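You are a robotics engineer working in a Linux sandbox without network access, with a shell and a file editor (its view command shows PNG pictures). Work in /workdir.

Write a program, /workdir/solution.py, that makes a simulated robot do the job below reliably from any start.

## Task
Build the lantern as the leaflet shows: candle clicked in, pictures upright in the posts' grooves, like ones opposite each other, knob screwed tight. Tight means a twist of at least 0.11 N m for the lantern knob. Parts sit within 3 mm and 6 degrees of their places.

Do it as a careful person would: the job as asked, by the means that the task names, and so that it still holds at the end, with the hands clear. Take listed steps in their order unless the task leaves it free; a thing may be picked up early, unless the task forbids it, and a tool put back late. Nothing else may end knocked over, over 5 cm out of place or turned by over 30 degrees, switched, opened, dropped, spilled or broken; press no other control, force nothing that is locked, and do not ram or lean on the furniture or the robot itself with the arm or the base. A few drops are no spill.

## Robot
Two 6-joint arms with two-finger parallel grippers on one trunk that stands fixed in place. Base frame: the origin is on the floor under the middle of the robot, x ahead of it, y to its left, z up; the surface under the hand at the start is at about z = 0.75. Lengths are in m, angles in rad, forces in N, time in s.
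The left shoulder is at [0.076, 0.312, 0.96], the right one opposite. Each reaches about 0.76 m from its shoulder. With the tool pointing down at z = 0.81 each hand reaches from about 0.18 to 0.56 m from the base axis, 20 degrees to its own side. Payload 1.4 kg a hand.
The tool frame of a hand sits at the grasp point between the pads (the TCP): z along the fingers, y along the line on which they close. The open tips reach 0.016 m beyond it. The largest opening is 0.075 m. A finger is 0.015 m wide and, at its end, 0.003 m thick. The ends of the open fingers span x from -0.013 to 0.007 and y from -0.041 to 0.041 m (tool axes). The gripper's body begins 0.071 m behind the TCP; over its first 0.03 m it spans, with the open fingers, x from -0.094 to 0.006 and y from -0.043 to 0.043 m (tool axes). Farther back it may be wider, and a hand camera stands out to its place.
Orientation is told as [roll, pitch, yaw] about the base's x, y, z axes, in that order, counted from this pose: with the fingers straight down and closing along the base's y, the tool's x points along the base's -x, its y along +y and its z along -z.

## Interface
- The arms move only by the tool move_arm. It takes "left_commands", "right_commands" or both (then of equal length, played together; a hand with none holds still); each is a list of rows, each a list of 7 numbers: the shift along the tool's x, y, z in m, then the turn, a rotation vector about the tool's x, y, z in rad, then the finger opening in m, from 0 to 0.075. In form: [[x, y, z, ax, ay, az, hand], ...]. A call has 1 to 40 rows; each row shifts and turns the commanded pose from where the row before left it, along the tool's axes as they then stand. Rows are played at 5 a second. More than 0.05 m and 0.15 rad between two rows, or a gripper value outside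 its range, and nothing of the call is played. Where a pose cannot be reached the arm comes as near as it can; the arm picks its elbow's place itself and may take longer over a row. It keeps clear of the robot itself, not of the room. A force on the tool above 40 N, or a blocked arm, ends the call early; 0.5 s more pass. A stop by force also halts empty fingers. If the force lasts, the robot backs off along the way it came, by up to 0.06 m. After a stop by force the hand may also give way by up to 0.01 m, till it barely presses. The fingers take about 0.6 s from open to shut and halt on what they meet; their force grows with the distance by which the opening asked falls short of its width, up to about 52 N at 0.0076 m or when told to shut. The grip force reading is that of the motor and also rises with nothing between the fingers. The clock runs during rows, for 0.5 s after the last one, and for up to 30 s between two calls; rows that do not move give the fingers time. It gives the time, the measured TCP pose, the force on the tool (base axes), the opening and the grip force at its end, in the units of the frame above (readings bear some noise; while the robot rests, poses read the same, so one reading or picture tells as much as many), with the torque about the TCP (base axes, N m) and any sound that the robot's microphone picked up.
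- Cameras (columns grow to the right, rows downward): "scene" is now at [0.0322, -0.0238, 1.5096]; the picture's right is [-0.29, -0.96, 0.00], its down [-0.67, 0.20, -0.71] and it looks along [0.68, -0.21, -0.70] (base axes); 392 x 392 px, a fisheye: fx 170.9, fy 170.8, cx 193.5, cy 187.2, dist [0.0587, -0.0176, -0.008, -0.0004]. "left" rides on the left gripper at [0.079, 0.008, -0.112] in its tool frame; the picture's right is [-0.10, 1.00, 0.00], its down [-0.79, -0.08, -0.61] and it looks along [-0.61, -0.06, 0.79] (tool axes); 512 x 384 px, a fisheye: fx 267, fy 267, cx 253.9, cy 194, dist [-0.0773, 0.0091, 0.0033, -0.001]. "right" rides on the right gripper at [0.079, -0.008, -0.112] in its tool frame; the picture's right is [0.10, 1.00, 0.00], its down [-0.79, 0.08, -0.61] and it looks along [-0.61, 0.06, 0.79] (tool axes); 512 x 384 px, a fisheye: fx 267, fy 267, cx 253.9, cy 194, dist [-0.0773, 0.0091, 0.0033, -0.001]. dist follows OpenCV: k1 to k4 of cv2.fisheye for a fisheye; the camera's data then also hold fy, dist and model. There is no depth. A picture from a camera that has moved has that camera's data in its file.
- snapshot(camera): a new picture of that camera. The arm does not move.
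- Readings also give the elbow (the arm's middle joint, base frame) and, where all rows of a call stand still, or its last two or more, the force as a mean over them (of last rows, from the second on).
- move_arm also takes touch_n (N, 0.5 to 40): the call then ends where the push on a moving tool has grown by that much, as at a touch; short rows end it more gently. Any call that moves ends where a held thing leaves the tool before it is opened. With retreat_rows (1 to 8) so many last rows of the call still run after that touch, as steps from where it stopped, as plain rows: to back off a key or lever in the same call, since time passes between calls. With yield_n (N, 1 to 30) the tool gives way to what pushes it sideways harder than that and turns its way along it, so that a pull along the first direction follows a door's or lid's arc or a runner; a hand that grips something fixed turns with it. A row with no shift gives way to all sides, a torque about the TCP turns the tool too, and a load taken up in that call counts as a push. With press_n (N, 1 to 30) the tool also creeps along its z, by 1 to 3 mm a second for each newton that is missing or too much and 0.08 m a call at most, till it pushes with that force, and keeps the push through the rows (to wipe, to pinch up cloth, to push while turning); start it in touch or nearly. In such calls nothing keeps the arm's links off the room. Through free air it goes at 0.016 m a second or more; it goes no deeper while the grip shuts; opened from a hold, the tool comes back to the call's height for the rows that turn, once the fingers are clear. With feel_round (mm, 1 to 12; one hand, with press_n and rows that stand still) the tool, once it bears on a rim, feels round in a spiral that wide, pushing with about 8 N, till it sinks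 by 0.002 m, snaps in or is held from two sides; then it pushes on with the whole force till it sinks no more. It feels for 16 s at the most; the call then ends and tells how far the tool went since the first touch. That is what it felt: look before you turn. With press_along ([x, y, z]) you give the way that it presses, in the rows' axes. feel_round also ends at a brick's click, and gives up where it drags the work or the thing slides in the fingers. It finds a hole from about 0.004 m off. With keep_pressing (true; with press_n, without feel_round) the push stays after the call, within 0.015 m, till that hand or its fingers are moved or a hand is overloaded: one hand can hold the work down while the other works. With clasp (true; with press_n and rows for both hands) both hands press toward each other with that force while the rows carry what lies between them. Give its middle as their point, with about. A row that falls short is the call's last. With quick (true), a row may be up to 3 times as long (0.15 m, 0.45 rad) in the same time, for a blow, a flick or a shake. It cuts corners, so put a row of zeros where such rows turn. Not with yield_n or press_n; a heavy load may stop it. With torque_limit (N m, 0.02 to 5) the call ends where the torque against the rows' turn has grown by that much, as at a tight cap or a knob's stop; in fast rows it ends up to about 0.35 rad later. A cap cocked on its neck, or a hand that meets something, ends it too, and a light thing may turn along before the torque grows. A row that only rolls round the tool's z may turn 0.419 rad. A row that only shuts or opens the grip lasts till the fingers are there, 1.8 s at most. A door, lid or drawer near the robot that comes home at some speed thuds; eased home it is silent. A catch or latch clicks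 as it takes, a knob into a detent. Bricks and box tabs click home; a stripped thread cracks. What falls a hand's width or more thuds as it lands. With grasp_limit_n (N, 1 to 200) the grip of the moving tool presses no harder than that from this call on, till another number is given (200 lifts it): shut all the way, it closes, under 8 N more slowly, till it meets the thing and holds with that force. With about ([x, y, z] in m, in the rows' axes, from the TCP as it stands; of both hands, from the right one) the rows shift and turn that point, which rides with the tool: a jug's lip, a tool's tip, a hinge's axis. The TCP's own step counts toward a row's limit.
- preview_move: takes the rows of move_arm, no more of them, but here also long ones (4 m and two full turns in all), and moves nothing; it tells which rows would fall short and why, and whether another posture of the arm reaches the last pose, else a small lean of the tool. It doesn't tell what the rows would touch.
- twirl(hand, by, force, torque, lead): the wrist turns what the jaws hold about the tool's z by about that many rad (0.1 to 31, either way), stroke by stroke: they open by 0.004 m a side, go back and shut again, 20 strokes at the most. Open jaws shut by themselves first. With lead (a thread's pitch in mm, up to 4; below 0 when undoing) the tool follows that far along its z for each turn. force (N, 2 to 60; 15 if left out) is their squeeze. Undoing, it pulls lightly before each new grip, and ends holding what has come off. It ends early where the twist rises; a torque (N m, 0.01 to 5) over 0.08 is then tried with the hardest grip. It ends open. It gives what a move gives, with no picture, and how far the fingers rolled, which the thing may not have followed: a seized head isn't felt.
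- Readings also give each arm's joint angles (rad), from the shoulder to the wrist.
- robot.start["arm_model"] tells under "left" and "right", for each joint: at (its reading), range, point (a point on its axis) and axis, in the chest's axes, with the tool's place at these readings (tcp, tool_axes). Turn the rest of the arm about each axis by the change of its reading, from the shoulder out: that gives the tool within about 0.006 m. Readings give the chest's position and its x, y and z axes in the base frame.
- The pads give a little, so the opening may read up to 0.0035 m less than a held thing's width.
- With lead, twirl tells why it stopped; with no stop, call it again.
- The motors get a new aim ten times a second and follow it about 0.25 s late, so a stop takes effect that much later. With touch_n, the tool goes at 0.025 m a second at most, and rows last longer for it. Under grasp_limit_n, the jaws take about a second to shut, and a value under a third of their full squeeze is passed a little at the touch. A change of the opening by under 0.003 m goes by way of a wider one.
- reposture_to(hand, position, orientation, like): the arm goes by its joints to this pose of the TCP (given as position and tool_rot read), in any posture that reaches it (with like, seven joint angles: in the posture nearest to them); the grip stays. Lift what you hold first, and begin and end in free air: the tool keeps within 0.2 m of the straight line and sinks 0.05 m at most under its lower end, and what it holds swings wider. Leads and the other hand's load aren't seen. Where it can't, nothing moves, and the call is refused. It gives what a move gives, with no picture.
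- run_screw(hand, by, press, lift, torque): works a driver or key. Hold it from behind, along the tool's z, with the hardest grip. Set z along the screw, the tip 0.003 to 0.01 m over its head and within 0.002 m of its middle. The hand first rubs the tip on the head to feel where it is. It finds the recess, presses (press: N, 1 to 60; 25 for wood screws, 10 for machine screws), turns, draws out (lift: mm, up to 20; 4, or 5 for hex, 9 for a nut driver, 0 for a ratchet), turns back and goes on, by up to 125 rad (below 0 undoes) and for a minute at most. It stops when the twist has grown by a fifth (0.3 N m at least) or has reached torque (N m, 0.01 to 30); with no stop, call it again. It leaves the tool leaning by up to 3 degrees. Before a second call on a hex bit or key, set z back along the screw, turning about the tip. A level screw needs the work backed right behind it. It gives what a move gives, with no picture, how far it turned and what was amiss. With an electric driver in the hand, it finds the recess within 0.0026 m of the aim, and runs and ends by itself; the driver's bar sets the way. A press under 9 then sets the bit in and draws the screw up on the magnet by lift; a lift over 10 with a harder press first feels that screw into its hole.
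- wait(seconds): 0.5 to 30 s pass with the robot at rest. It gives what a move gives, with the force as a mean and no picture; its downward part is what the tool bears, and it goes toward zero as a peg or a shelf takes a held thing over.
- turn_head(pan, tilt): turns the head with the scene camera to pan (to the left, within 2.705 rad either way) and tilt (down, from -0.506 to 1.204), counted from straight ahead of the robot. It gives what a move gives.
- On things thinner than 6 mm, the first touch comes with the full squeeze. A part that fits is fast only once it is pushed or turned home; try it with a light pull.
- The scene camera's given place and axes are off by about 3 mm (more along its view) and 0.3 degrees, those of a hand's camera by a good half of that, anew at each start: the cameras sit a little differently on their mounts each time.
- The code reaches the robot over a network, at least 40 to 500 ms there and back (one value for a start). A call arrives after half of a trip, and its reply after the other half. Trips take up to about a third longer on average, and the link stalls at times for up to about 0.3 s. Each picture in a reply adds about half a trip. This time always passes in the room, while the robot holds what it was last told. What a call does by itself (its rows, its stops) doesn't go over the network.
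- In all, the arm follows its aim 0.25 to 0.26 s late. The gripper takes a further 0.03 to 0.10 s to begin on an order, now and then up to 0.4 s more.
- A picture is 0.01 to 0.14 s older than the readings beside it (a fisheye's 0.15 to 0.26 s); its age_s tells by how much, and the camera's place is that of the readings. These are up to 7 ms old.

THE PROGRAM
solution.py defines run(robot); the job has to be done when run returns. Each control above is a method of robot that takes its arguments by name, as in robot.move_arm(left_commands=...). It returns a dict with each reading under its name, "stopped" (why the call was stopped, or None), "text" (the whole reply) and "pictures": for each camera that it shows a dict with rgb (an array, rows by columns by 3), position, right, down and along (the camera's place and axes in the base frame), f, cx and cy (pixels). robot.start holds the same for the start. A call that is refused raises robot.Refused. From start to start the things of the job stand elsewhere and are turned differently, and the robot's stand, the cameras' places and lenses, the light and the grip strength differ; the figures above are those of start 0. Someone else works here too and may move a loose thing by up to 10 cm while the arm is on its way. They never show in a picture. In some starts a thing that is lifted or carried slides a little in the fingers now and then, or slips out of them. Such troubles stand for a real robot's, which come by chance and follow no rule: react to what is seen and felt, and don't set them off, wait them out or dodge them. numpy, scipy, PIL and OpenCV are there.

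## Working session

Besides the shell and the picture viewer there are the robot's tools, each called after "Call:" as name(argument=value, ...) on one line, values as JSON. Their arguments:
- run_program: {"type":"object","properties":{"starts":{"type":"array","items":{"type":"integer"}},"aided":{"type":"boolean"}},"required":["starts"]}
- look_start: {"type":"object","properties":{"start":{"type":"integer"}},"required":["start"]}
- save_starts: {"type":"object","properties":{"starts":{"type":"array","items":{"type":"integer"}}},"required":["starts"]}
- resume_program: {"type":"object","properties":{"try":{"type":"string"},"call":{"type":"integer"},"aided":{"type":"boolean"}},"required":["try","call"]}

Start 0 reads:
t: 0.0
left_position: [0.2446, 0.4845, 0.9675]
left_tool_rot: [0.009, 0.003, 0.012]
left_wrist_force: [0.3, 1.0, -0.2]
left_torque: [0.02, 0.03, 0.0]
left_opening: 0.0753
left_grasp_force: 0.1
left_joint angles: [-0.675, 0.084, 0.0, 1.789, 1.267, 1.58, -0.663]
left_elbow: [0.093, 0.3273, 1.2231]
right_position: [0.3156, -0.106, 0.9709]
right_tool_rot: [-0.002, -0.003, 0.016]
right_wrist_force: [0.7, -0.9, 1.3]
right_torque: [0.03, 0.0, -0.01]
right_opening: 0.075
right_grasp_force: 0.1
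right_joint angles: [0.578, 0.326, 0.0, 1.478, 1.335, 1.574, 0.564]
right_elbow: [0.1483, -0.2445, 1.2111]
chest position: [-0.0, 0.0001, 0.9601]
chest axes: [[1.0, 0.0004, 0.0], [-0.0004, 1.0, 0.0], [0.0, 0.0, 1.0]]
head pan, tilt: [-0.297, 0.778]
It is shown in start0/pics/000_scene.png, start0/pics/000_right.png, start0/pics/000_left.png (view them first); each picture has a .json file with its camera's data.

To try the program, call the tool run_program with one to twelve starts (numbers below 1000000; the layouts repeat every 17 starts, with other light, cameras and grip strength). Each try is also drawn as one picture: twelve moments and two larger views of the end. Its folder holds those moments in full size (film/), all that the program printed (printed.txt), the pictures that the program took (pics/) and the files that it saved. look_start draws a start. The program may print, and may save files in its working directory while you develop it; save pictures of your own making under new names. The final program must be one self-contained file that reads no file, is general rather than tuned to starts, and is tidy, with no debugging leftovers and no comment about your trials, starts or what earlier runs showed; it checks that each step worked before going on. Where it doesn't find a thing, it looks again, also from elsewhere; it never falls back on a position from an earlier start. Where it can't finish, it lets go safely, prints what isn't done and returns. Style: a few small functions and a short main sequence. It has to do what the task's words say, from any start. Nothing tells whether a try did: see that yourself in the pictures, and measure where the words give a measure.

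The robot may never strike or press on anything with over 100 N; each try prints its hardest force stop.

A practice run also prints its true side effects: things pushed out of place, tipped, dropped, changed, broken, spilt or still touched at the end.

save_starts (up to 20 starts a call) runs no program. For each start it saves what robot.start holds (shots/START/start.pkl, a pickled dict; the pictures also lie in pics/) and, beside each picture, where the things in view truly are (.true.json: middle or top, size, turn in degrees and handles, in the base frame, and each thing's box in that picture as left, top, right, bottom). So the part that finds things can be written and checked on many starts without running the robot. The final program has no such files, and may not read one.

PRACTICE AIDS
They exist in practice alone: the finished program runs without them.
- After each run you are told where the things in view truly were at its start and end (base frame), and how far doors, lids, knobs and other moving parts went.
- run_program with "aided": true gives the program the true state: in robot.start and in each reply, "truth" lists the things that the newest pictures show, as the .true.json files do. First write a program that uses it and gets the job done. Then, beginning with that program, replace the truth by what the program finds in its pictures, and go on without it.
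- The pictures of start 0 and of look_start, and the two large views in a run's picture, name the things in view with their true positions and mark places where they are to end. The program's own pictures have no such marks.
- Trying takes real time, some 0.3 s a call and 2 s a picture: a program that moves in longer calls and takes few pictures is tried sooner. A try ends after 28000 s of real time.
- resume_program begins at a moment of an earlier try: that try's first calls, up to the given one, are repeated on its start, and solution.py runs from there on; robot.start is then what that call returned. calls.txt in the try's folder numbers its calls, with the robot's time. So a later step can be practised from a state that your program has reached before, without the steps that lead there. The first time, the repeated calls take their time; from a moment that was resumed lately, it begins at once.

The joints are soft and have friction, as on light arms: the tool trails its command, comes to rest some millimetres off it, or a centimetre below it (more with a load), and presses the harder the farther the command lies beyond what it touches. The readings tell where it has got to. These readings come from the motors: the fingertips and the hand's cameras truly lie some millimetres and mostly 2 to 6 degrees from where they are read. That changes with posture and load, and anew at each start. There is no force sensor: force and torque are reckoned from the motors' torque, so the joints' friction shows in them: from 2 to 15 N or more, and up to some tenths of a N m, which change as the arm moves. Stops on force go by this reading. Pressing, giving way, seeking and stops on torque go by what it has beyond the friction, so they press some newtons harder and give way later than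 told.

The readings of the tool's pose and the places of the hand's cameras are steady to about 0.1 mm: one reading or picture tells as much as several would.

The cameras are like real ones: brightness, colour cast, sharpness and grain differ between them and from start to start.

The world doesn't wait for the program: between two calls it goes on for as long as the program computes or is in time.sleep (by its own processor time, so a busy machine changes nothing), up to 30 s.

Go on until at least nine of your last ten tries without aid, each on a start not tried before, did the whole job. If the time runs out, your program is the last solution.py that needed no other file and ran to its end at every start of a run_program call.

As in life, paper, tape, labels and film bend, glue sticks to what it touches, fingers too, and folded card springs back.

```bash
cd /workdir; ls -laR . | head -60; cat start0/pics/*.json; nproc; free -g; python3 -V; pip list 2>/dev/null
```

```text
.:
total 16
drwxr-xr-x  4 agent agent 4096 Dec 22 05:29 .
drwxr-xr-x 22 root  root  4096 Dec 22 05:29 ..
drwxr-xr-x  2 agent agent 4096 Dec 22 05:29 pics
drwxr-xr-x  3 agent agent 4096 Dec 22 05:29 start0

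./pics:
total 8
drwxr-xr-x 2 agent agent 4096 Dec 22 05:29 .
drwxr-xr-x 4 agent agent 4096 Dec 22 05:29 ..

./start0:
total 12
drwxr-xr-x 3 agent agent 4096 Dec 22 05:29 .
drwxr-xr-x 4 agent agent 4096 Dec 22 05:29 ..
drwxr-xr-x 2 agent agent 4096 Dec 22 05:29 pics

./start0/pics:
total 716
drwxr-xr-x 2 agent agent   4096 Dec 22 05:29 .
drwxr-xr-x 3 agent agent   4096 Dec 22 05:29 ..
-rw-r--r-- 1 agent agent    274 Jan  1  1970 000_left.json
-rw-r--r-- 1 agent agent 249227 Jan  1  1970 000_left.png
-rw-r--r-- 1 agent agent    273 Jan  1  1970 000_right.json
-rw-r--r-- 1 agent agent 259868 Jan  1  1970 000_right.png
-rw-r--r-- 1 agent agent    275 Jan  1  1970 000_scene.json
-rw-r--r-- 1 agent agent 196658 Jan  1  1970 000_scene.png
{"position": [0.1651, 0.4908, 1.0806], "right": [0.0867, 0.9962, 0.0082], "down": [0.7907, -0.0738, 0.6077], "along": [0.606, -0.0462, -0.7941], "f": 267.0, "cx": 253.9, "cy": 194.0, "fy": 267.0, "dist": [-0.0773, 0.0091, 0.0033, -0.001], "model": "fisheye", "age_s": 0.249}{"position": [0.2366, -0.1136, 1.0821], "right": [-0.1124, 0.9936, -0.0022], "down": [0.784, 0.09, 0.6142], "along": [0.6105, 0.0673, -0.7892], "f": 267.0, "cx": 253.9, "cy": 194.0, "fy": 267.0, "dist": [-0.0773, 0.0091, 0.0033, -0.001], "model": "fisheye", "age_s": 0.203}{"position": [0.0322, -0.0238, 1.5096], "right": [-0.2919, -0.9564, 0.0], "down": [-0.671, 0.2048, -0.7126], "along": [0.6815, -0.208, -0.7016], "f": 170.9, "cx": 193.5, "cy": 187.2, "fy": 170.8, "dist": [0.0587, -0.0176, -0.008, -0.0004], "model": "fisheye", "age_s": 0.243}2
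               total        used        free      shared  buff/cache   available
Mem:               3           0           3           0           0           3
Swap:              0           0           0
Python 3.13.15
```

View /workdir/start0/pics/000_scene.png

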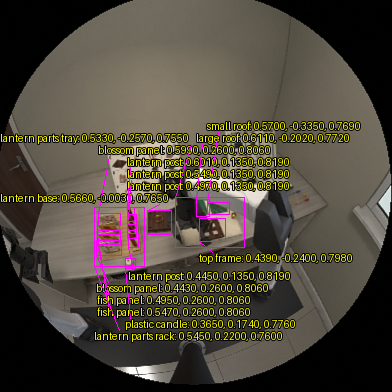

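View /workdir/start0/pics/000_right.png

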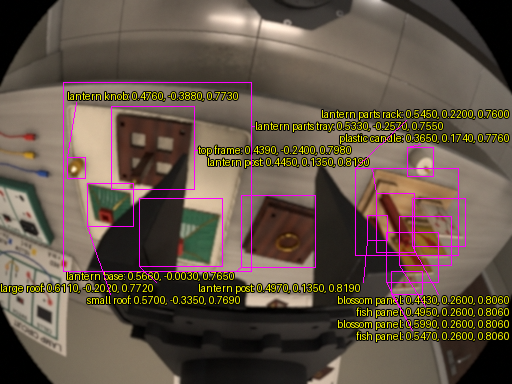

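View /workdir/start0/pics/000_left.png

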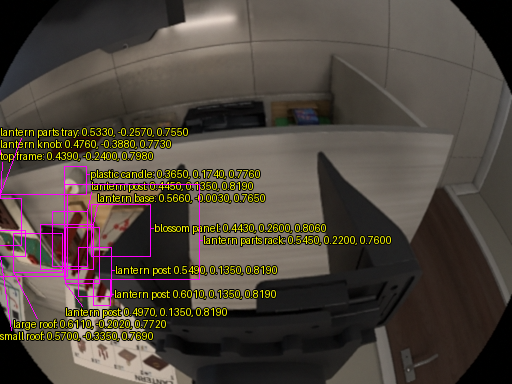

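Call:
save_starts(starts=[0,1,2,3,4,5,6,7,8,9,10,11,12,13,14,15,16])

```text
shots/0: start.pkl, pics/000_scene.true.json, pics/000_right.true.json, pics/000_left.true.json
shots/1: start.pkl, pics/000_scene.true.json, pics/000_right.true.json, pics/000_left.true.json
shots/2: start.pkl, pics/000_scene.true.json, pics/000_right.true.json, pics/000_left.true.json
shots/3: start.pkl, pics/000_scene.true.json, pics/000_right.true.json, pics/000_left.true.json
shots/4: start.pkl, pics/000_scene.true.json, pics/000_right.true.json, pics/000_left.true.json
shots/5: start.pkl, pics/000_scene.true.json, pics/000_right.true.json, pics/000_left.true.json
shots/6: start.pkl, pics/000_scene.true.json, pics/000_right.true.json, pics/000_left.true.json
shots/7: start.pkl, pics/000_scene.true.json, pics/000_right.true.json, pics/000_left.true.json
shots/8: start.pkl, pics/000_scene.true.json, pics/000_right.true.json, pics/000_left.true.json
shots/9: start.pkl, pics/000_scene.true.json, pics/000_right.true.json, pics/000_left.true.json
shots/10: start.pkl, pics/000_scene.true.json, pics/000_right.true.json, pics/000_left.true.json
shots/11: start.pkl, pics/000_scene.true.json, pics/000_right.true.json, pics/000_left.true.json
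shots/12: start.pkl, pics/000_scene.true.json, pics/000_right.true.json, pics/000_left.true.json
shots/13: start.pkl, pics/000_scene.true.json, pics/000_right.true.json, pics/000_left.true.json
shots/14: start.pkl, pics/000_scene.true.json, pics/000_right.true.json, pics/000_left.true.json
shots/15: start.pkl, pics/000_scene.true.json, pics/000_right.true.json, pics/000_left.true.json
shots/16: start.pkl, pics/000_scene.true.json, pics/000_right.true.json, pics/000_left.true.json
```

Call:
look_start(start=1)

```text
t: 0.0
left_position: [0.3417, 0.1957, 0.9707]
left_tool_rot: [-0.009, 0.005, -0.005]
left_wrist_force: [0.0, 0.6, -1.0]
left_torque: [-0.01, 0.01, -0.01]
left_opening: 0.0751
left_grasp_force: 0.0
left_joint angles: [0.305, 0.271, 0.0, 1.555, 1.318, 1.56, 0.3]
left_elbow: [0.1441, 0.2726, 1.2158]
right_position: [0.2677, -0.058, 0.9709]
right_tool_rot: [-0.005, -0.012, 0.016]
right_wrist_force: [0.4, 0.1, 0.3]
right_torque: [0.01, 0.0, 0.0]
right_opening: 0.0751
right_grasp_force: 0.0
right_joint angles: [0.773, 0.291, 0.0, 1.524, 1.321, 1.581, 0.757]
right_elbow: [0.1283, -0.2342, 1.21]
chest position: [0.0001, -0.0, 0.96]
chest axes: [[1.0, 0.0004, 0.0], [-0.0004, 1.0, 0.0], [0.0, 0.0, 1.0]]
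head pan, tilt: [0.063, 1.087]
pictures: runs/002_start1/pics/000_scene.png, runs/002_start1/pics/000_right.png, runs/002_start1/pics/000_left.png
```

```bash
cd /workdir; ls shots/0 shots/0/pics; cat shots/0/pics/000_scene.true.json; echo; python3 -c "
import pickle,numpy as np
np.set_printoptions(precision=4,suppress=True)
s=pickle.load(open('shots/0/start.pkl','rb'))
for k,v in s.items():
    if k=='pictures':
        for c,p in v.items(): print(c,{a:(b if a!='rgb' else b.shape) for a,b in p.items()})
    else: print(k,repr(v))
"; python3 -c "import cv2,scipy,numpy,PIL;print(cv2.__version__,scipy.__version__,numpy.__version__,PIL.__version__)"; python3 -c "import matplotlib"; python3 -c "import mujoco"; which gcc g++ cc
```

```text
shots/0:
pics
start.pkl

shots/0/pics:
000_left.json
000_left.png
000_left.true.json
000_right.json
000_right.png
000_right.true.json
000_scene.json
000_scene.png
000_scene.true.json
{"time_s": 0.0, "things": [{"name": "lantern base", "centre": [0.566, -0.003, 0.765], "size": [0.132, 0.132, 0.03], "yaw": 171.0, "tilt": 0, "foot_top_z": [0.75, 0.78], "box": [147, 210, 171, 234]}, {"name": "lantern post", "centre": [0.445, 0.135, 0.819], "size": [0.016, 0.016, 0.123], "yaw": -90.0, "tilt": 0, "foot_top_z": [0.758, 0.881], "box": [128, 233, 138, 247]}, {"name": "lantern post", "centre": [0.497, 0.135, 0.819], "size": [0.016, 0.016, 0.123], "yaw": 90.0, "tilt": 0, "foot_top_z": [0.758, 0.881], "box": [127, 224, 136, 238]}, {"name": "lantern post", "centre": [0.549, 0.135, 0.819], "size": [0.016, 0.016, 0.123], "yaw": 0.0, "tilt": 0, "foot_top_z": [0.758, 0.881], "box": [127, 214, 136, 230]}, {"name": "lantern post", "centre": [0.601, 0.135, 0.819], "size": [0.016, 0.016, 0.123], "yaw": -180.0, "tilt": 0, "foot_top_z": [0.758, 0.881], "box": [127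, 207, 134, 221]}, {"name": "blossom panel", "centre": [0.443, 0.26, 0.806], "size": [0.083, 0.003, 0.1], "yaw": -90.0, "tilt": 2, "foot_top_z": [0.756, 0.856], "box": [96, 240, 121, 255]}, {"name": "fish panel", "centre": [0.495, 0.26, 0.806], "size": [0.083, 0.003, 0.1], "yaw": -90.0, "tilt": 2, "foot_top_z": [0.756, 0.856], "box": [97, 230, 120, 244]}, {"name": "blossom panel", "centre": [0.599, 0.26, 0.806], "size": [0.083, 0.003, 0.1], "yaw": -90.0, "tilt": 2, "foot_top_z": [0.756, 0.856], "box": [98, 213, 120, 225]}, {"name": "fish panel", "centre": [0.547, 0.26, 0.806], "size": [0.083, 0.003, 0.1], "yaw": -90.0, "tilt": 2, "foot_top_z": [0.756, 0.856], "box": [97, 221, 119, 234]}, {"name": "top frame", "centre": [0.439, -0.24, 0.798], "size": [0.116, 0.116, 0.089], "yaw": -3.0, "tilt": 0, "foot_top_z": [0.754, 0.843], "box": [199, 218, 225, 241]}, {"name": "large roof", "centre": [0.611, -0.202, 0.772], "size": [0.146, 0.146, 0.036], "yaw": -94.0, "tilt": 0, "foot_top_z": [0.754, 0.79], "box": [196, 199, 209, 216]}, {"name": "small roof", "centre": [0.57, -0.335, 0.769], "size": [0.094, 0.094, 0.03], "yaw": -93.0, "tilt": 0, "foot_top_z": [0.754, 0.784], "box": [207, 202, 229, 214]}, {"name": "plastic candle", "centre": [0.365, 0.174, 0.776], "size": [0.034, 0.034, 0.052], "yaw": -104.0, "tilt": 0, "foot_top_z": [0.75, 0.802], "box": [125, 258, 135, 268]}, {"name": "lantern knob", "centre": [0.476, -0.388, 0.773], "size": [0.028, 0.028, 0.038], "yaw": 86.0, "tilt": 0, "foot_top_z": [0.754, 0.792]}, {"name": "lantern parts tray", "centre": [0.533, -0.257, 0.755], "size": [0.3, 0.32, 0.011], "yaw": -94.0, "tilt": 0, "foot_top_z": [0.75, 0.761], "box": [175, 197, 244, 247]}, {"name": "lantern parts rack", "centre": [0.545, 0.22, 0.76], "size": [0.23, 0.28, 0.02], "yaw":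 -90.0, "tilt": 0, "foot_top_z": [0.75, 0.77], "box": [94, 207, 144, 266]}]}
stopped None
text 't: 0.0\nleft_position: [0.2446, 0.4845, 0.9675]\nleft_tool_rot: [0.009, 0.003, 0.012]\nleft_wrist_force: [0.3, 1.0, -0.2]\nleft_torque: [0.02, 0.03, 0.0]\nleft_opening: 0.0753\nleft_grasp_force: 0.1\nleft_joint angles: [-0.675, 0.084, 0.0, 1.789, 1.267, 1.58, -0.663]\nleft_elbow: [0.093, 0.3273, 1.2231]\nright_position: [0.3156, -0.106, 0.9709]\nright_tool_rot: [-0.002, -0.003, 0.016]\nright_wrist_force: [0.7, -0.9, 1.3]\nright_torque: [0.03, 0.0, -0.01]\nright_opening: 0.075\nright_grasp_force: 0.1\nright_joint angles: [0.578, 0.326, 0.0, 1.478, 1.335, 1.574, 0.564]\nright_elbow: [0.1483, -0.2445, 1.2111]\nchest position: [-0.0, 0.0001, 0.9601]\nchest axes: [[1.0, 0.0004, 0.0], [-0.0004, 1.0, 0.0], [0.0, 0.0, 1.0]]\nhead pan, tilt: [-0.297, 0.778]'
t 0.0
left_position [0.2446, 0.4845, 0.9675]
left_tool_rot [0.009, 0.003, 0.012]
left_wrist_force [0.3, 1.0, -0.2]
left_torque [0.02, 0.03, 0.0]
left_opening 0.0753
left_grasp_force 0.1
left_joint angles [-0.675, 0.084, 0.0, 1.789, 1.267, 1.58, -0.663]
left_elbow [0.093, 0.3273, 1.2231]
right_position [0.3156, -0.106, 0.9709]
right_tool_rot [-0.002, -0.003, 0.016]
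right_wrist_force [0.7, -0.9, 1.3]
right_torque [0.03, 0.0, -0.01]
right_opening 0.075
right_grasp_force 0.1
right_joint angles [0.578, 0.326, 0.0, 1.478, 1.335, 1.574, 0.564]
right_elbow [0.1483, -0.2445, 1.2111]
chest position [-0.0, 0.0001, 0.9601]
chest axes [[1.0, 0.0004, 0.0], [-0.0004, 1.0, 0.0], [0.0, 0.0, 1.0]]
head pan, tilt [-0.297, 0.778]
scene {'position': array([ 0.0322, -0.0238,  1.5096]), 'right': array([-0.2919, -0.9564,  0.    ]), 'down': array([-0.671 ,  0.2048, -0.7126]), 'along': array([ 0.6815, -0.208 , -0.7016]), 'f': 170.9, 'cx': 193.5, 'cy': 187.2, 'fy': 170.8, 'dist': array([ 0.0587, -0.0176, -0.008 , -0.0004]), 'model': 'fisheye', 'age_s': 0.243, 'rgb': (392, 392, 3)}
right {'position': array([ 0.2366, -0.1136,  1.0821]), 'right': array([-0.1124,  0.9936, -0.0022]), 'down': array([0.784 , 0.09  , 0.6142]), 'along': array([ 0.6105,  0.0673, -0.7892]), 'f': 267.0, 'cx': 253.9, 'cy': 194.0, 'fy': 267.0, 'dist': array([-0.0773,  0.0091,  0.0033, -0.001 ]), 'model': 'fisheye', 'age_s': 0.203, 'rgb': (384, 512, 3)}
left {'position': array([0.1651, 0.4908, 1.0806]), 'right': array([0.0867, 0.9962, 0.0082]), 'down': array([ 0.7907, -0.0738,  0.6077]), 'along': array([ 0.606 , -0.0462, -0.7941]), 'f': 267.0, 'cx': 253.9, 'cy': 194.0, 'fy': 267.0, 'dist': array([-0.0773,  0.0091,  0.0033, -0.001 ]), 'model': 'fisheye', 'age_s': 0.249, 'rgb': (384, 512, 3)}
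arm_model {'left': {'at': [-0.67509, 0.08343, 0.0, 1.78966, 1.26659, 1.5797, -0.66392], 'range': [[-2.58309, 3.01942], [-1.53589, 2.05949], [0.0, 0.0], [0.03491, 3.05433], [-1.53589, 1.53589], [0.03491, 3.10669], [-2.05949, 2.05949]], 'point': [[0.06, 0.3, -0.0409], [0.0756, 0.3125, 0.0], [0.0756, 0.3125, 0.0], [0.0928, 0.3262, 0.2631], [0.2893, 0.4836, 0.2474], [0.3203, 0.5084, 0.1735], [0.2893, 0.484, 0.1381]], 'axis': [[0.0, 0.0, -1.0], [-0.625, 0.7806, 0.0], [0.0, 0.0, 0.0], [-0.625, 0.7806, 0.0], [-0.625, 0.7806, 0.0], [0.7806, 0.625, 0.0019], [0.0041, -0.0081, 1.0]], 'slides': [False, False, False, False, False, False, False], 'tcp': [0.2447, 0.4845, 0.0073], 'tool_axes': [[-0.9999, -0.0113, 0.004], [-0.0113, 0.9999, 0.0081], [-0.0041, 0.0081, -1.0]]}, 'right': {'at': [0.57788, 0.3262, 0.0, 1.47882, 1.33465, 1.57464, 0.56304], 'range': [[-2.58309, 3.01942], [-1.53589, 2.05949], [0.0, 0.0], [0.03491, 3.05433], [-1.53589, 1.53589], [0.03491, 3.10669], [-2.05949, 2.05949]], 'point': [[0.06, -0.3, -0.0409], [0.0767, -0.2891, 0.0], [0.0767, -0.2891, 0.0], [0.1476, -0.2428, 0.2501], [0.3589, -0.1051, 0.2516], [0.3921, -0.0834, 0.1777], [0.3591, -0.1051, 0.1423]], 'axis': [[0.0, 0.0, 1.0], [-0.5463, 0.8376, 0.0], [0.0, 0.0, 0.0], [-0.5463, 0.8376, 0.0], [-0.5463, 0.8376, 0.0], [-0.8376, -0.5463, -0.0021], [0.0038, -0.0021, -1.0]], 'slides': [False, False, False, False, False, False, False], 'tcp': [0.3157, -0.106, 0.0111], 'tool_axes': [[-0.9999, -0.0149, -0.0038], [-0.0149, 0.9999, -0.0022], [0.0038, -0.0021, -1.0]]}}
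4.12.0 1.16.1 2.3.5 12.3.0Traceback (most recent call last):
  File "<string>", line 1, in <module>
    import matplotlib
ModuleNotFoundError: No module named 'matplotlib'
which: no gcc in (/usr/local/sbin:/usr/local/bin:/usr/sbin:/usr/bin:/sbin:/bin)
which: no g++ in (/usr/local/sbin:/usr/local/bin:/usr/sbin:/usr/bin:/sbin:/bin)
which: no cc in (/usr/local/sbin:/usr/local/bin:/usr/sbin:/usr/bin:/sbin:/bin)
```

View /workdir/runs/002_start1/pics/000_scene.png

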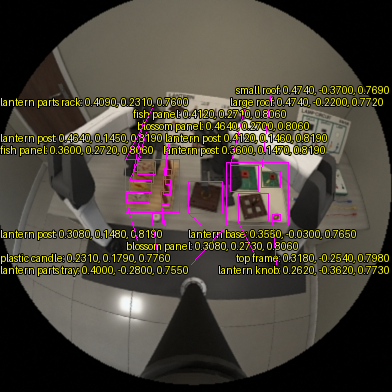

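```bash
cd /workdir; mkdir -p dev; cat > dev/tab.py <<'E'
import json,pickle
for s in range(17):
    T={}
    st=pickle.load(open(f'shots/{s}/start.pkl','rb'))
    print('---',s,st['left_position'],st['right_position'],st['head pan, tilt'], st['pictures']['scene']['position'],st['pictures']['scene']['f'],st['pictures']['left']['f'])
    th=json.load(open(f'shots/{s}/pics/000_scene.true.json'))['things']
    print('; '.join(f"{t['name'].replace('lantern ','')} {t['centre'][0]:.3f},{t['centre'][1]:.3f},{t['centre'][2]:.3f} y{t['yaw']:.0f}" for t in th))
E
python3 dev/tab.py
python3 -c "
import cv2,numpy as np
ims=[cv2.imread(f'shots/{s}/pics/000_scene.png') for s in range(16)]
cv2.imwrite('dev/a.png',np.vstack([np.hstack(ims[i*4:i*4+4]) for i in range(4)]))
"
```

```text
--- 0 [0.2446, 0.4845, 0.9675] [0.3156, -0.106, 0.9709] [-0.297, 0.778] [ 0.0322 -0.0238  1.5096] 170.9 267.0
base 0.566,-0.003,0.765 y171; post 0.445,0.135,0.819 y-90; post 0.497,0.135,0.819 y90; post 0.549,0.135,0.819 y0; post 0.601,0.135,0.819 y-180; blossom panel 0.443,0.260,0.806 y-90; fish panel 0.495,0.260,0.806 y-90; blossom panel 0.599,0.260,0.806 y-90; fish panel 0.547,0.260,0.806 y-90; top frame 0.439,-0.240,0.798 y-3; large roof 0.611,-0.202,0.772 y-94; small roof 0.570,-0.335,0.769 y-93; plastic candle 0.365,0.174,0.776 y-104; knob 0.476,-0.388,0.773 y86; parts tray 0.533,-0.257,0.755 y-94; parts rack 0.545,0.220,0.760 y-90
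--- 1 [0.3417, 0.1957, 0.9707] [0.2677, -0.058, 0.9709] [0.063, 1.087] [0.0179 0.004  1.487 ] 170.9 267.0
base 0.355,-0.030,0.765 y79; post 0.308,0.148,0.819 y-91; post 0.360,0.147,0.819 y89; post 0.412,0.146,0.819 y-1; post 0.464,0.145,0.819 y179; blossom panel 0.308,0.273,0.806 y-91; fish panel 0.360,0.272,0.806 y-91; blossom panel 0.464,0.270,0.806 y-91; fish panel 0.412,0.271,0.806 y-91; top frame 0.318,-0.254,0.798 y-167; large roof 0.474,-0.220,0.772 y-90; small roof 0.474,-0.370,0.769 y-90; plastic candle 0.231,0.179,0.776 y-180; knob 0.262,-0.362,0.773 y-116; parts rack 0.409,0.231,0.760 y-91; parts tray 0.400,-0.280,0.755 y-90
--- 2 [0.2999, 0.3994, 0.9689] [0.3004, -0.2565, 1.032] [-0.145, 0.885] [ 0.0296 -0.0111  1.5012] 170.9 267.0
base 0.346,-0.160,0.765 y27; post 0.340,0.003,0.819 y-93; post 0.392,0.000,0.819 y87; post 0.444,-0.003,0.819 y-3; post 0.496,-0.006,0.819 y177; blossom panel 0.346,0.128,0.806 y-93; fish panel 0.398,0.125,0.806 y-93; blossom panel 0.502,0.119,0.806 y-93; fish panel 0.450,0.122,0.806 y-93; top frame 0.369,-0.399,0.798 y-80; large roof 0.524,-0.370,0.772 y-90; small roof 0.524,-0.520,0.769 y-90; plastic candle 0.515,-0.116,0.776 y95; knob 0.268,-0.343,0.769 y-109; parts tray 0.450,-0.430,0.755 y-90; parts rack 0.445,0.082,0.760 y-93
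--- 3 [0.2684, 0.4586, 1.0055] [0.2919, -0.1633, 0.9996] [-0.567, 0.766] [ 0.0234 -0.0441  1.5106] 170.9 267.0
base 0.404,-0.109,0.765 y64; post 0.383,0.041,0.819 y-92; post 0.436,0.039,0.819 y88; post 0.487,0.038,0.819 y-2; post 0.539,0.036,0.819 y178; blossom panel 0.386,0.166,0.806 y-92; fish panel 0.438,0.164,0.806 y-92; blossom panel 0.542,0.161,0.806 y-92; fish panel 0.490,0.162,0.806 y-92; top frame 0.399,-0.306,0.798 y-89; large roof 0.560,-0.310,0.772 y-89; small roof 0.564,-0.460,0.769 y-89; plastic candle 0.493,0.253,0.779 y76; knob 0.380,-0.510,0.773 y59; parts tray 0.488,-0.372,0.755 y-89; parts rack 0.486,0.123,0.760 y-92
--- 4 [0.2541, 0.4742, 0.9662] [0.2553, -0.0898, 0.993] [0.361, 0.911] [0.0241 0.0265 1.4993] 170.9 267.0
base 0.448,-0.022,0.765 y-85; post 0.317,0.141,0.819 y-83; post 0.368,0.147,0.819 y97; post 0.420,0.153,0.819 y7; post 0.471,0.160,0.819 y-173; blossom panel 0.300,0.265,0.806 y-83; fish panel 0.352,0.271,0.806 y-83; blossom panel 0.455,0.283,0.806 y-83; fish panel 0.403,0.277,0.806 y-83; top frame 0.318,-0.198,0.798 y-91; large roof 0.479,-0.209,0.772 y-91; small roof 0.424,-0.361,0.769 y79; plastic candle 0.334,-0.061,0.776 y29; knob 0.227,-0.063,0.769 y10; parts tray 0.404,-0.268,0.755 y-91; parts rack 0.406,0.237,0.760 y-83
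--- 5 [0.2968, 0.4069, 0.9678] [0.3229, -0.2251, 0.9706] [-0.412, 1.175] [ 0.007  -0.0232  1.4817] 170.9 267.0
base 0.343,-0.160,0.765 y33; post 0.284,-0.005,0.819 y-93; post 0.336,-0.008,0.819 y87; post 0.388,-0.011,0.819 y-3; post 0.440,-0.014,0.819 y177; blossom panel 0.289,0.119,0.806 y-93; fish panel 0.341,0.117,0.806 y-93; blossom panel 0.444,0.111,0.806 y-93; fish panel 0.392,0.114,0.806 y-93; top frame 0.293,-0.360,0.798 y-90; large roof 0.454,-0.367,0.772 y-90; small roof 0.455,-0.517,0.769 y-90; plastic candle 0.489,-0.004,0.782 y-130; knob 0.581,-0.496,0.769 y-134; parts tray 0.381,-0.428,0.755 y-90; parts rack 0.388,0.074,0.760 y-93
--- 6 [0.2801, 0.4302, 0.969] [0.3246, -0.2282, 1.0083] [-0.003, 0.747] [ 3.7000e-02 -3.0000e-04  1.5122e+00] 170.9 267.0
base 0.600,-0.096,0.765 y-167; post 0.402,0.054,0.819 y-93; post 0.454,0.052,0.819 y87; post 0.505,0.049,0.819 y-3; post 0.557,0.047,0.819 y177; blossom panel 0.406,0.179,0.806 y-93; fish panel 0.458,0.177,0.806 y-93; blossom panel 0.562,0.172,0.806 y-93; fish panel 0.510,0.174,0.806 y-93; top frame 0.409,-0.303,0.798 y-89; large roof 0.570,-0.308,0.772 y-89; small roof 0.573,-0.458,0.769 y-89; plastic candle 0.405,-0.154,0.776 y-17; knob 0.386,-0.455,0.773 y26; parts tray 0.497,-0.369,0.755 y-89; parts rack 0.506,0.134,0.760 y-93
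--- 7 [0.2993, 0.152, 0.9897] [0.3123, -0.1119, 0.9713] [0.269, 0.862] [0.0288 0.0206 1.503 ] 170.9 267.0
base 0.337,-0.053,0.765 y-95; post 0.345,0.085,0.819 y-90; post 0.397,0.085,0.819 y90; post 0.449,0.085,0.819 y0; post 0.501,0.085,0.819 y-180; blossom panel 0.343,0.210,0.806 y-90; fish panel 0.395,0.210,0.806 y-90; blossom panel 0.499,0.210,0.806 y-90; fish panel 0.447,0.210,0.806 y-90; top frame 0.363,-0.262,0.798 y-90; large roof 0.515,-0.090,0.768 y-164; small roof 0.524,-0.420,0.769 y-90; plastic candle 0.288,0.067,0.779 y-101; parts rack 0.445,0.170,0.760 y-90; parts tray 0.450,-0.330,0.755 y-90
--- 8 [0.2483, 0.4812, 0.9899] [0.3103, -0.1214, 0.9708] [-0.162, 1.11] [ 0.0155 -0.0102  1.4855] 170.9 267.0
base 0.445,-0.001,0.765 y-85; post 0.435,0.144,0.819 y-93; post 0.487,0.142,0.819 y87; post 0.539,0.139,0.819 y-3; post 0.590,0.137,0.819 y177; blossom panel 0.439,0.269,0.806 y-93; fish panel 0.491,0.267,0.806 y-93; blossom panel 0.595,0.262,0.806 y-93; fish panel 0.543,0.264,0.806 y-93; top frame 0.441,-0.185,0.798 y-92; large roof 0.602,-0.197,0.772 y-92; small roof 0.598,-0.347,0.769 y-92; plastic candle 0.597,0.050,0.776 y145; knob 0.477,-0.370,0.773 y-148; parts tray 0.526,-0.255,0.755 y-92
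--- 9 [0.3027, 0.2559, 0.9706] [0.2927, -0.4144, 0.9668] [0.063, 1.133] [0.0147 0.0039 1.4841] 170.9 267.0
base 0.561,-0.014,0.765 y38; post 0.395,0.135,0.819 y-90; post 0.447,0.135,0.819 y90; post 0.499,0.135,0.819 y0; post 0.551,0.135,0.819 y-180; blossom panel 0.393,0.260,0.806 y-90; fish panel 0.445,0.260,0.806 y-90; blossom panel 0.549,0.260,0.806 y-90; fish panel 0.497,0.260,0.806 y-90; top frame 0.370,0.010,0.794 y-30; large roof 0.574,-0.220,0.772 y-90; small roof 0.574,-0.370,0.769 y-90; plastic candle 0.311,0.249,0.776 y-149; knob 0.373,-0.169,0.773 y128; red plug 0.380,-0.518,0.756 y90; yellow plug 0.422,-0.533,0.756 y90
--- 10 [0.2347, 0.4904, 0.9665] [0.2572, -0.0825, 1.0074] [-0.298, 1.201] [ 0.0074 -0.0164  1.4802] 170.9 267.0
base 0.601,-0.004,0.765 y78; post 0.410,0.149,0.819 y-88; post 0.462,0.151,0.819 y92; post 0.514,0.153,0.819 y2; post 0.566,0.155,0.819 y-178; blossom panel 0.403,0.274,0.806 y-88; fish panel 0.455,0.276,0.806 y-88; blossom panel 0.559,0.280,0.806 y-88; fish panel 0.507,0.278,0.806 y-88; top frame 0.397,-0.222,0.798 y92; large roof 0.564,-0.197,0.772 y-86; small roof 0.574,-0.347,0.769 y-86; plastic candle 0.324,0.239,0.776 y25; knob 0.470,0.025,0.769 y-30; parts tray 0.494,-0.262,0.755 y-86; parts rack 0.506,0.238,0.760 y-88
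--- 11 [0.3335, 0.2136, 0.9702] [0.2652, -0.067, 0.9701] [-0.438, 0.86] [ 0.0243 -0.0329  1.5031] 170.9 267.0
base 0.548,0.008,0.765 y-70; post 0.404,0.146,0.819 y-91; post 0.456,0.145,0.819 y89; post 0.508,0.144,0.819 y-1; post 0.560,0.143,0.819 y179; blossom panel 0.405,0.271,0.806 y-91; fish panel 0.457,0.270,0.806 y-91; blossom panel 0.561,0.268,0.806 y-91; fish panel 0.509,0.269,0.806 y-91; top frame 0.390,-0.207,0.798 y-82; large roof 0.550,-0.193,0.772 y-82; small roof 0.531,-0.344,0.769 y-153; plastic candle 0.370,0.244,0.782 y-76; knob 0.380,-0.405,0.773 y-28; parts rack 0.506,0.229,0.760 y-91; parts tray 0.485,-0.263,0.755 y-82
--- 12 [0.2819, 0.435, 0.9688] [0.3586, -0.2572, 0.971] [-0.553, 1.201] [ 0.0015 -0.0294  1.4802] 170.9 267.0
base 0.388,-0.100,0.765 y-65; post 0.346,0.044,0.819 y-89; post 0.398,0.045,0.819 y91; post 0.450,0.045,0.819 y1; post 0.502,0.046,0.819 y-179; blossom panel 0.343,0.169,0.806 y-89; fish panel 0.395,0.170,0.806 y-89; blossom panel 0.499,0.171,0.806 y-89; fish panel 0.447,0.170,0.806 y-89; top frame 0.367,-0.296,0.798 y-95; large roof 0.526,-0.319,0.772 y-95; small roof 0.480,-0.454,0.769 y-12; plastic candle 0.517,-0.053,0.776 y-60; knob 0.564,-0.506,0.773 y-46; parts tray 0.447,-0.372,0.755 y-95; blue plug 0.414,-0.603,0.756 y90
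--- 13 [0.2656, 0.4562, 0.9673] [0.2997, -0.1452, 0.9705] [-0.197, 0.745] [ 0.0356 -0.0163  1.5124] 170.9 267.0
base 0.403,-0.046,0.765 y116; post 0.354,0.087,0.819 y-89; post 0.406,0.089,0.819 y91; post 0.458,0.090,0.819 y1; post 0.510,0.091,0.819 y-178; blossom panel 0.349,0.212,0.806 y-89; fish panel 0.401,0.214,0.806 y-89; blossom panel 0.505,0.216,0.806 y-89; fish panel 0.453,0.215,0.806 y-89; top frame 0.343,-0.274,0.798 y-83; large roof 0.504,-0.262,0.772 y-83; small roof 0.522,-0.411,0.769 y-83; plastic candle 0.559,-0.018,0.776 y-64; knob 0.367,-0.170,0.769 y17; parts tray 0.438,-0.331,0.755 y-83; parts rack 0.452,0.175,0.760 y-89
--- 14 [0.2783, 0.4394, 1.0122] [0.3326, -0.2135, 0.9706] [0.166, 1.201] [0.0092 0.0092 1.4802] 170.9 267.0
base 0.360,-0.105,0.765 y112; post 0.345,0.035,0.819 y-90; post 0.397,0.035,0.819 y90; post 0.449,0.035,0.819 y0; post 0.501,0.035,0.819 y-180; blossom panel 0.343,0.160,0.806 y-90; fish panel 0.395,0.160,0.806 y-90; blossom panel 0.499,0.160,0.806 y-90; fish panel 0.447,0.160,0.806 y-90; top frame 0.363,-0.312,0.798 y-90; large roof 0.524,-0.320,0.772 y-90; small roof 0.524,-0.470,0.769 y-90; plastic candle 0.604,0.061,0.776 y96; knob 0.403,-0.427,0.773 y73; parts tray 0.450,-0.380,0.755 y-90; parts rack 0.445,0.120,0.760 y-90
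--- 15 [0.2726, 0.4442, 0.9907] [0.3394, -0.2031, 0.9704] [-0.272, 1.066] [ 0.0169 -0.0175  1.4883] 170.9 267.0
base 0.418,-0.123,0.765 y-93; post 0.295,0.035,0.819 y-90; post 0.347,0.035,0.819 y90; post 0.399,0.035,0.819 y0; post 0.451,0.035,0.819 y-180; blossom panel 0.293,0.160,0.806 y-90; fish panel 0.345,0.160,0.806 y-90; blossom panel 0.449,0.160,0.806 y-90; fish panel 0.397,0.160,0.806 y-90; top frame 0.320,-0.318,0.798 y-89; large roof 0.481,-0.323,0.772 y-89; small roof 0.435,-0.476,0.769 y9; plastic candle 0.496,0.177,0.782 y71; knob 0.220,-0.296,0.769 y53; parts tray 0.408,-0.384,0.755 y-89; parts rack 0.395,0.120,0.760 y-90
--- 16 [0.2731, 0.4454, 0.9692] [0.3638, -0.2139, 0.9709] [-0.024, 1.201] [ 9.9000e-03 -1.3000e-03  1.4801e+00] 170.9 267.0
base 0.507,-0.090,0.765 y-81; post 0.329,0.049,0.819 y-87; post 0.381,0.052,0.819 y93; post 0.433,0.055,0.819 y3; post 0.485,0.057,0.819 y-177; blossom panel 0.321,0.174,0.806 y-87; fish panel 0.373,0.176,0.806 y-87; blossom panel 0.477,0.182,0.806 y-87; fish panel 0.425,0.179,0.806 y-87; top frame 0.347,-0.339,0.798 y-85; large roof 0.507,-0.292,0.772 y-87; small roof 0.514,-0.441,0.769 y-87; plastic candle 0.552,0.068,0.782 y154; knob 0.421,-0.450,0.773 y20; parts tray 0.436,-0.355,0.755 y-87; parts rack 0.425,0.139,0.760 y-87
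```

View /workdir/dev/a.png

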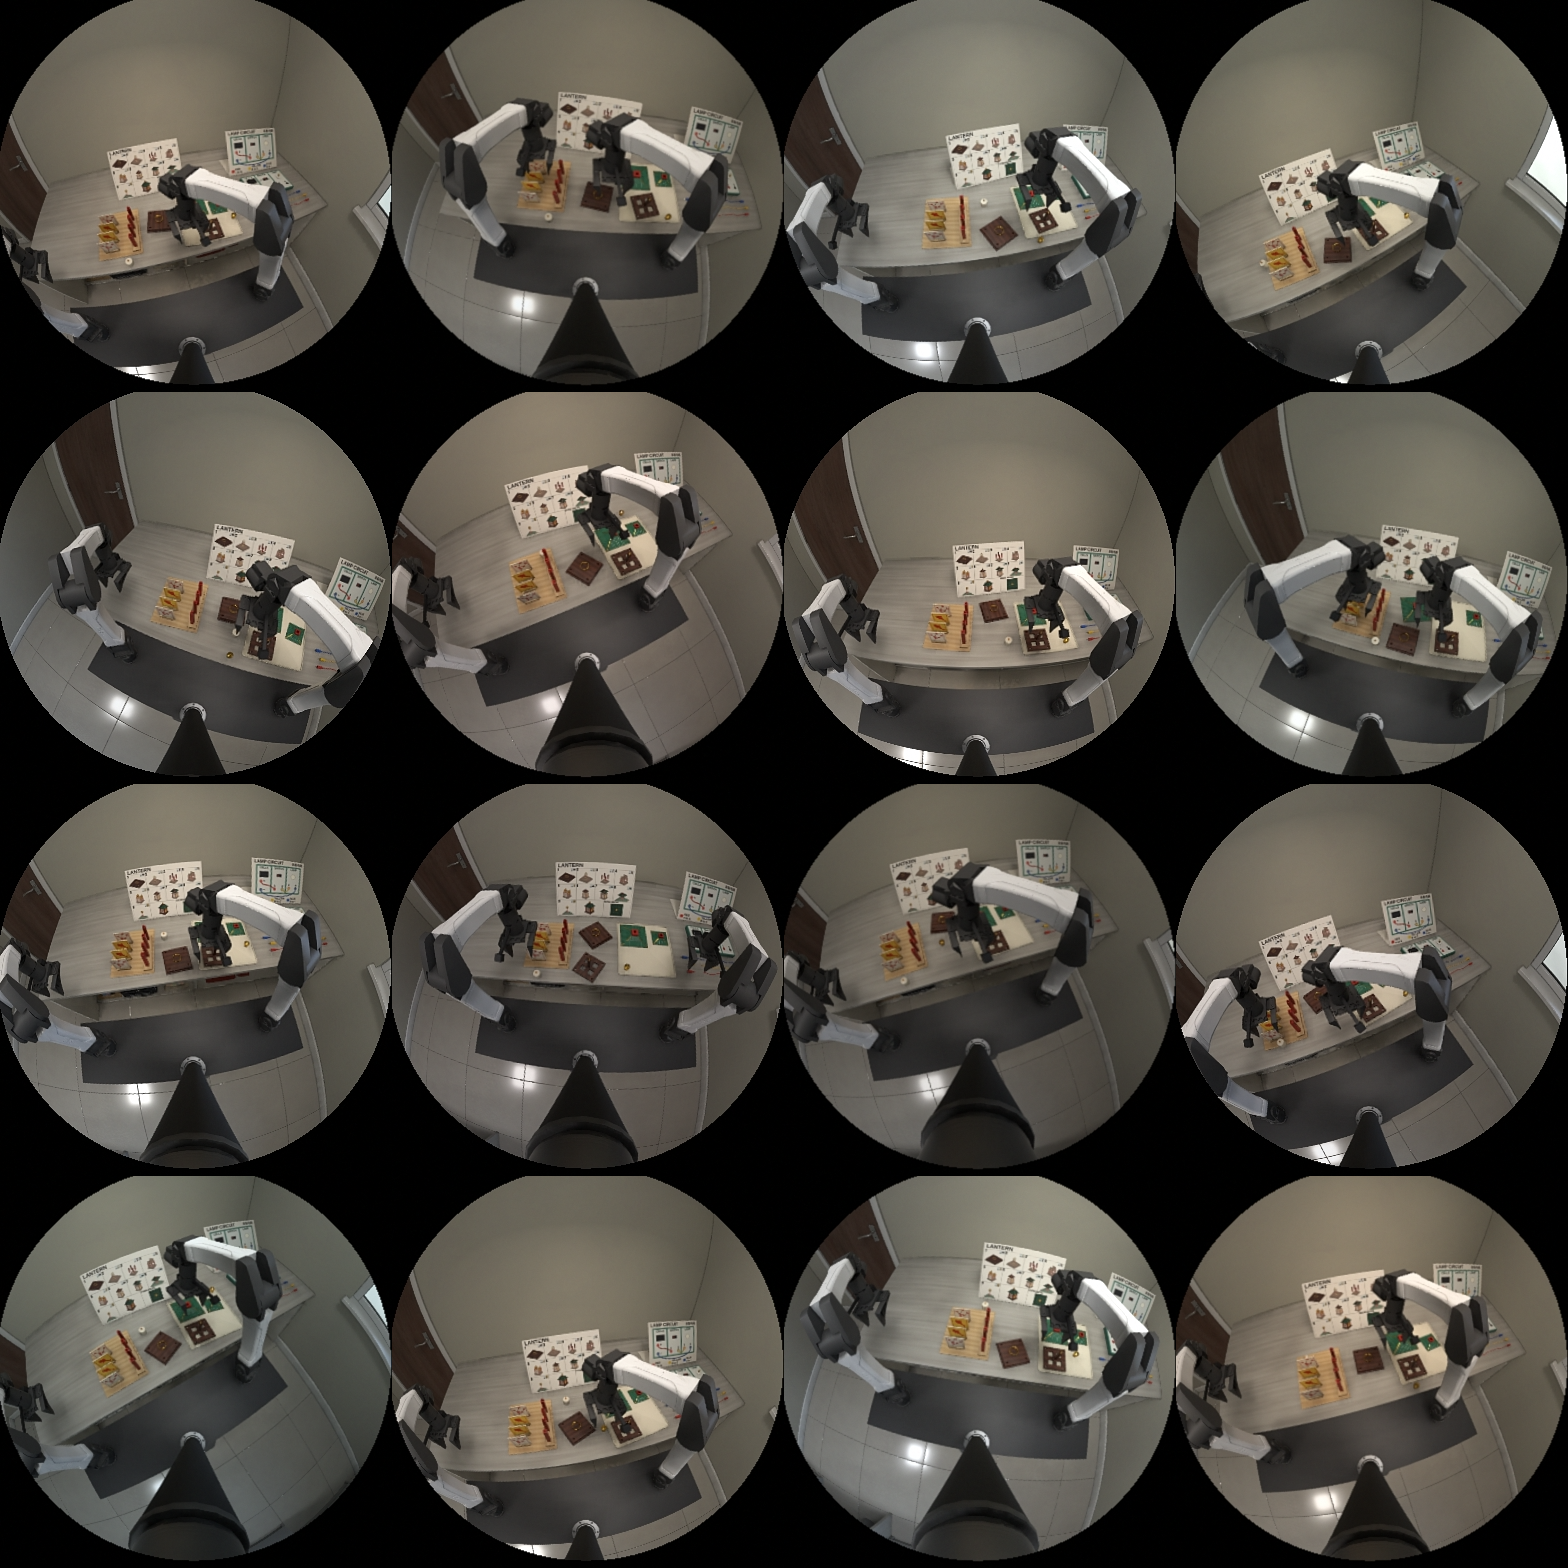

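```bash
cd /workdir; cat > dev/lib0.py <<'E'
import numpy as np, pickle, time
from scipy.spatial.transform import Rotation as Rot
np.set_printoptions(precision=4, suppress=True, linewidth=200)
DOWN = np.diag([-1., 1., -1.])
def rpy(r, p, y): return Rot.from_euler('xyz', [r, p, y]).as_matrix() @ DOWN
def pose(rep, h): return np.array(rep[h+'_position']), rpy(*rep[h+'_tool_rot'])
def rows_between(p0, R0, p1, R1, grip, step=0.04, turn=0.13, nmin=1):
    rv = Rot.from_matrix(R0.T @ R1).as_rotvec()
    n = max(nmin, int(np.ceil(np.linalg.norm(p1-p0)/step)), int(np.ceil(np.linalg.norm(rv)/turn)))
    rows = []
    for i in range(n):
        R = R0 @ Rot.from_rotvec(rv*i/n).as_matrix()
        rows.append([*map(float, R.T @ (p1-p0)/n), *map(float, rv/n), float(grip)])
    return rows
class Arm:
    def __init__(s, robot, h):
        s.robot, s.h = robot, h
        s.rep = robot.start
        s.p, s.R = pose(s.rep, h); s.grip = 0.075
    def go(s, p, R=None, grip=None, step=0.04, nmin=1, still=0, **kw):
        p = np.array(p, float); R = s.R if R is None else R
        if grip is not None: s.grip = grip
        rows = rows_between(s.p, s.R, p, R, s.grip, step, nmin=nmin) + [[0,0,0,0,0,0,s.grip]]*still
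        s.rep = s.robot.move_arm(**{s.h+'_commands': rows}, **kw)
        s.p, s.R = p, R
        q, Q = pose(s.rep, s.h)
        print(s.h, 't', s.rep['t'], 'cmd', p, 'err mm', (q-p)*1000, 'rot err deg', np.degrees(Rot.from_matrix(Q@R.T).as_rotvec()), 'F', s.rep[s.h+'_wrist_force'], s.rep['stopped'], list(s.rep.get('pictures', {})))
        return s.rep
def thing(rep, name): return [t for t in rep['truth'] if t['name']==name] if isinstance(rep['truth'], list) else [t for t in rep['truth']['things'] if t['name']==name]
E
cat > dev/e1.py <<'E'
def run(robot):
    print(robot.start.keys()); print(robot.start.get('truth')); print(dir(robot))
    L, Rr = Arm(robot,'left'), Arm(robot,'right')
    log=[]
    def snap(h):
        r = robot.snapshot(camera=h); log.append(r); return r
    r = Rr.go([0.36,-0.25,1.0]); print(r['text']); print(r.keys())
    r = Rr.go([0.36,-0.25,1.0], still=3)
    r = Rr.go([0.36,-0.25,1.0], still=3)
    r = snap('right'); print(r['text']); print(r.keys()); print(r.get('truth'))
    Rr.go([0.50,-0.05,1.0], rpy(0,-0.6,0), still=2); snap('right')
    Rr.go([0.62,-0.0,0.96], rpy(0,-0.7,0), still=2); snap('right')
    Rr.go([0.62,0.08,0.96], rpy(0,-0.7,0.2), still=2); snap('right')
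    Rr.go([0.40,-0.03,0.92], rpy(0,0,0), still=2); snap('right')
    Rr.go([0.355,-0.03,0.83], rpy(0,0,0), still=2); snap('right')
    Rr.go([0.40,-0.03,0.83], rpy(0,0.5,0), still=2); snap('right')
    Rr.go([0.355,-0.03,0.92], rpy(0,0,0), still=2)
    Rr.go([0.32,-0.254,0.90], rpy(0,0,0), still=2); snap('right')
    Rr.go([0.474,-0.22,0.88], rpy(0,0,0), still=2); snap('right')
    Rr.go([0.474,-0.22,0.82], rpy(0,0,0), still=2); snap('right')
    Rr.go([0.474,-0.37,0.82], rpy(0,0,0), still=2); snap('right')
    Rr.go([0.474,-0.37,0.92], rpy(0,0,0), still=2)
    Rr.go([0.262,-0.37,0.92], rpy(0,0,0), still=2)
    Rr.go([0.262,-0.362,0.81], rpy(0,0,0), still=2); snap('right')
    Rr.go([0.262,-0.37,0.98], rpy(0,0,0), still=2)
    L.go([0.308,0.148,0.96], rpy(0,0,0), still=2); snap('left')
    L.go([0.308,0.148,0.91], rpy(0,0,0), still=2); snap('left')
    L.go([0.308,0.273,0.91], rpy(0,0,0), still=2); snap('left')
    L.go([0.26,0.273,0.88], rpy(0,0,0), still=2); snap('left')
    L.go([0.231,0.179,0.92], rpy(0,0,0), still=2); snap('left')
    L.go([0.231,0.179,0.84], rpy(0,0,0), still=2); snap('left')
    L.go([0.231,0.179,0.95], rpy(0,0,0), still=2)
    pickle.dump(log, open('log.pkl','wb'))
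E
cat dev/lib0.py dev/e1.py > solution.py
```

```text
(no output)
```

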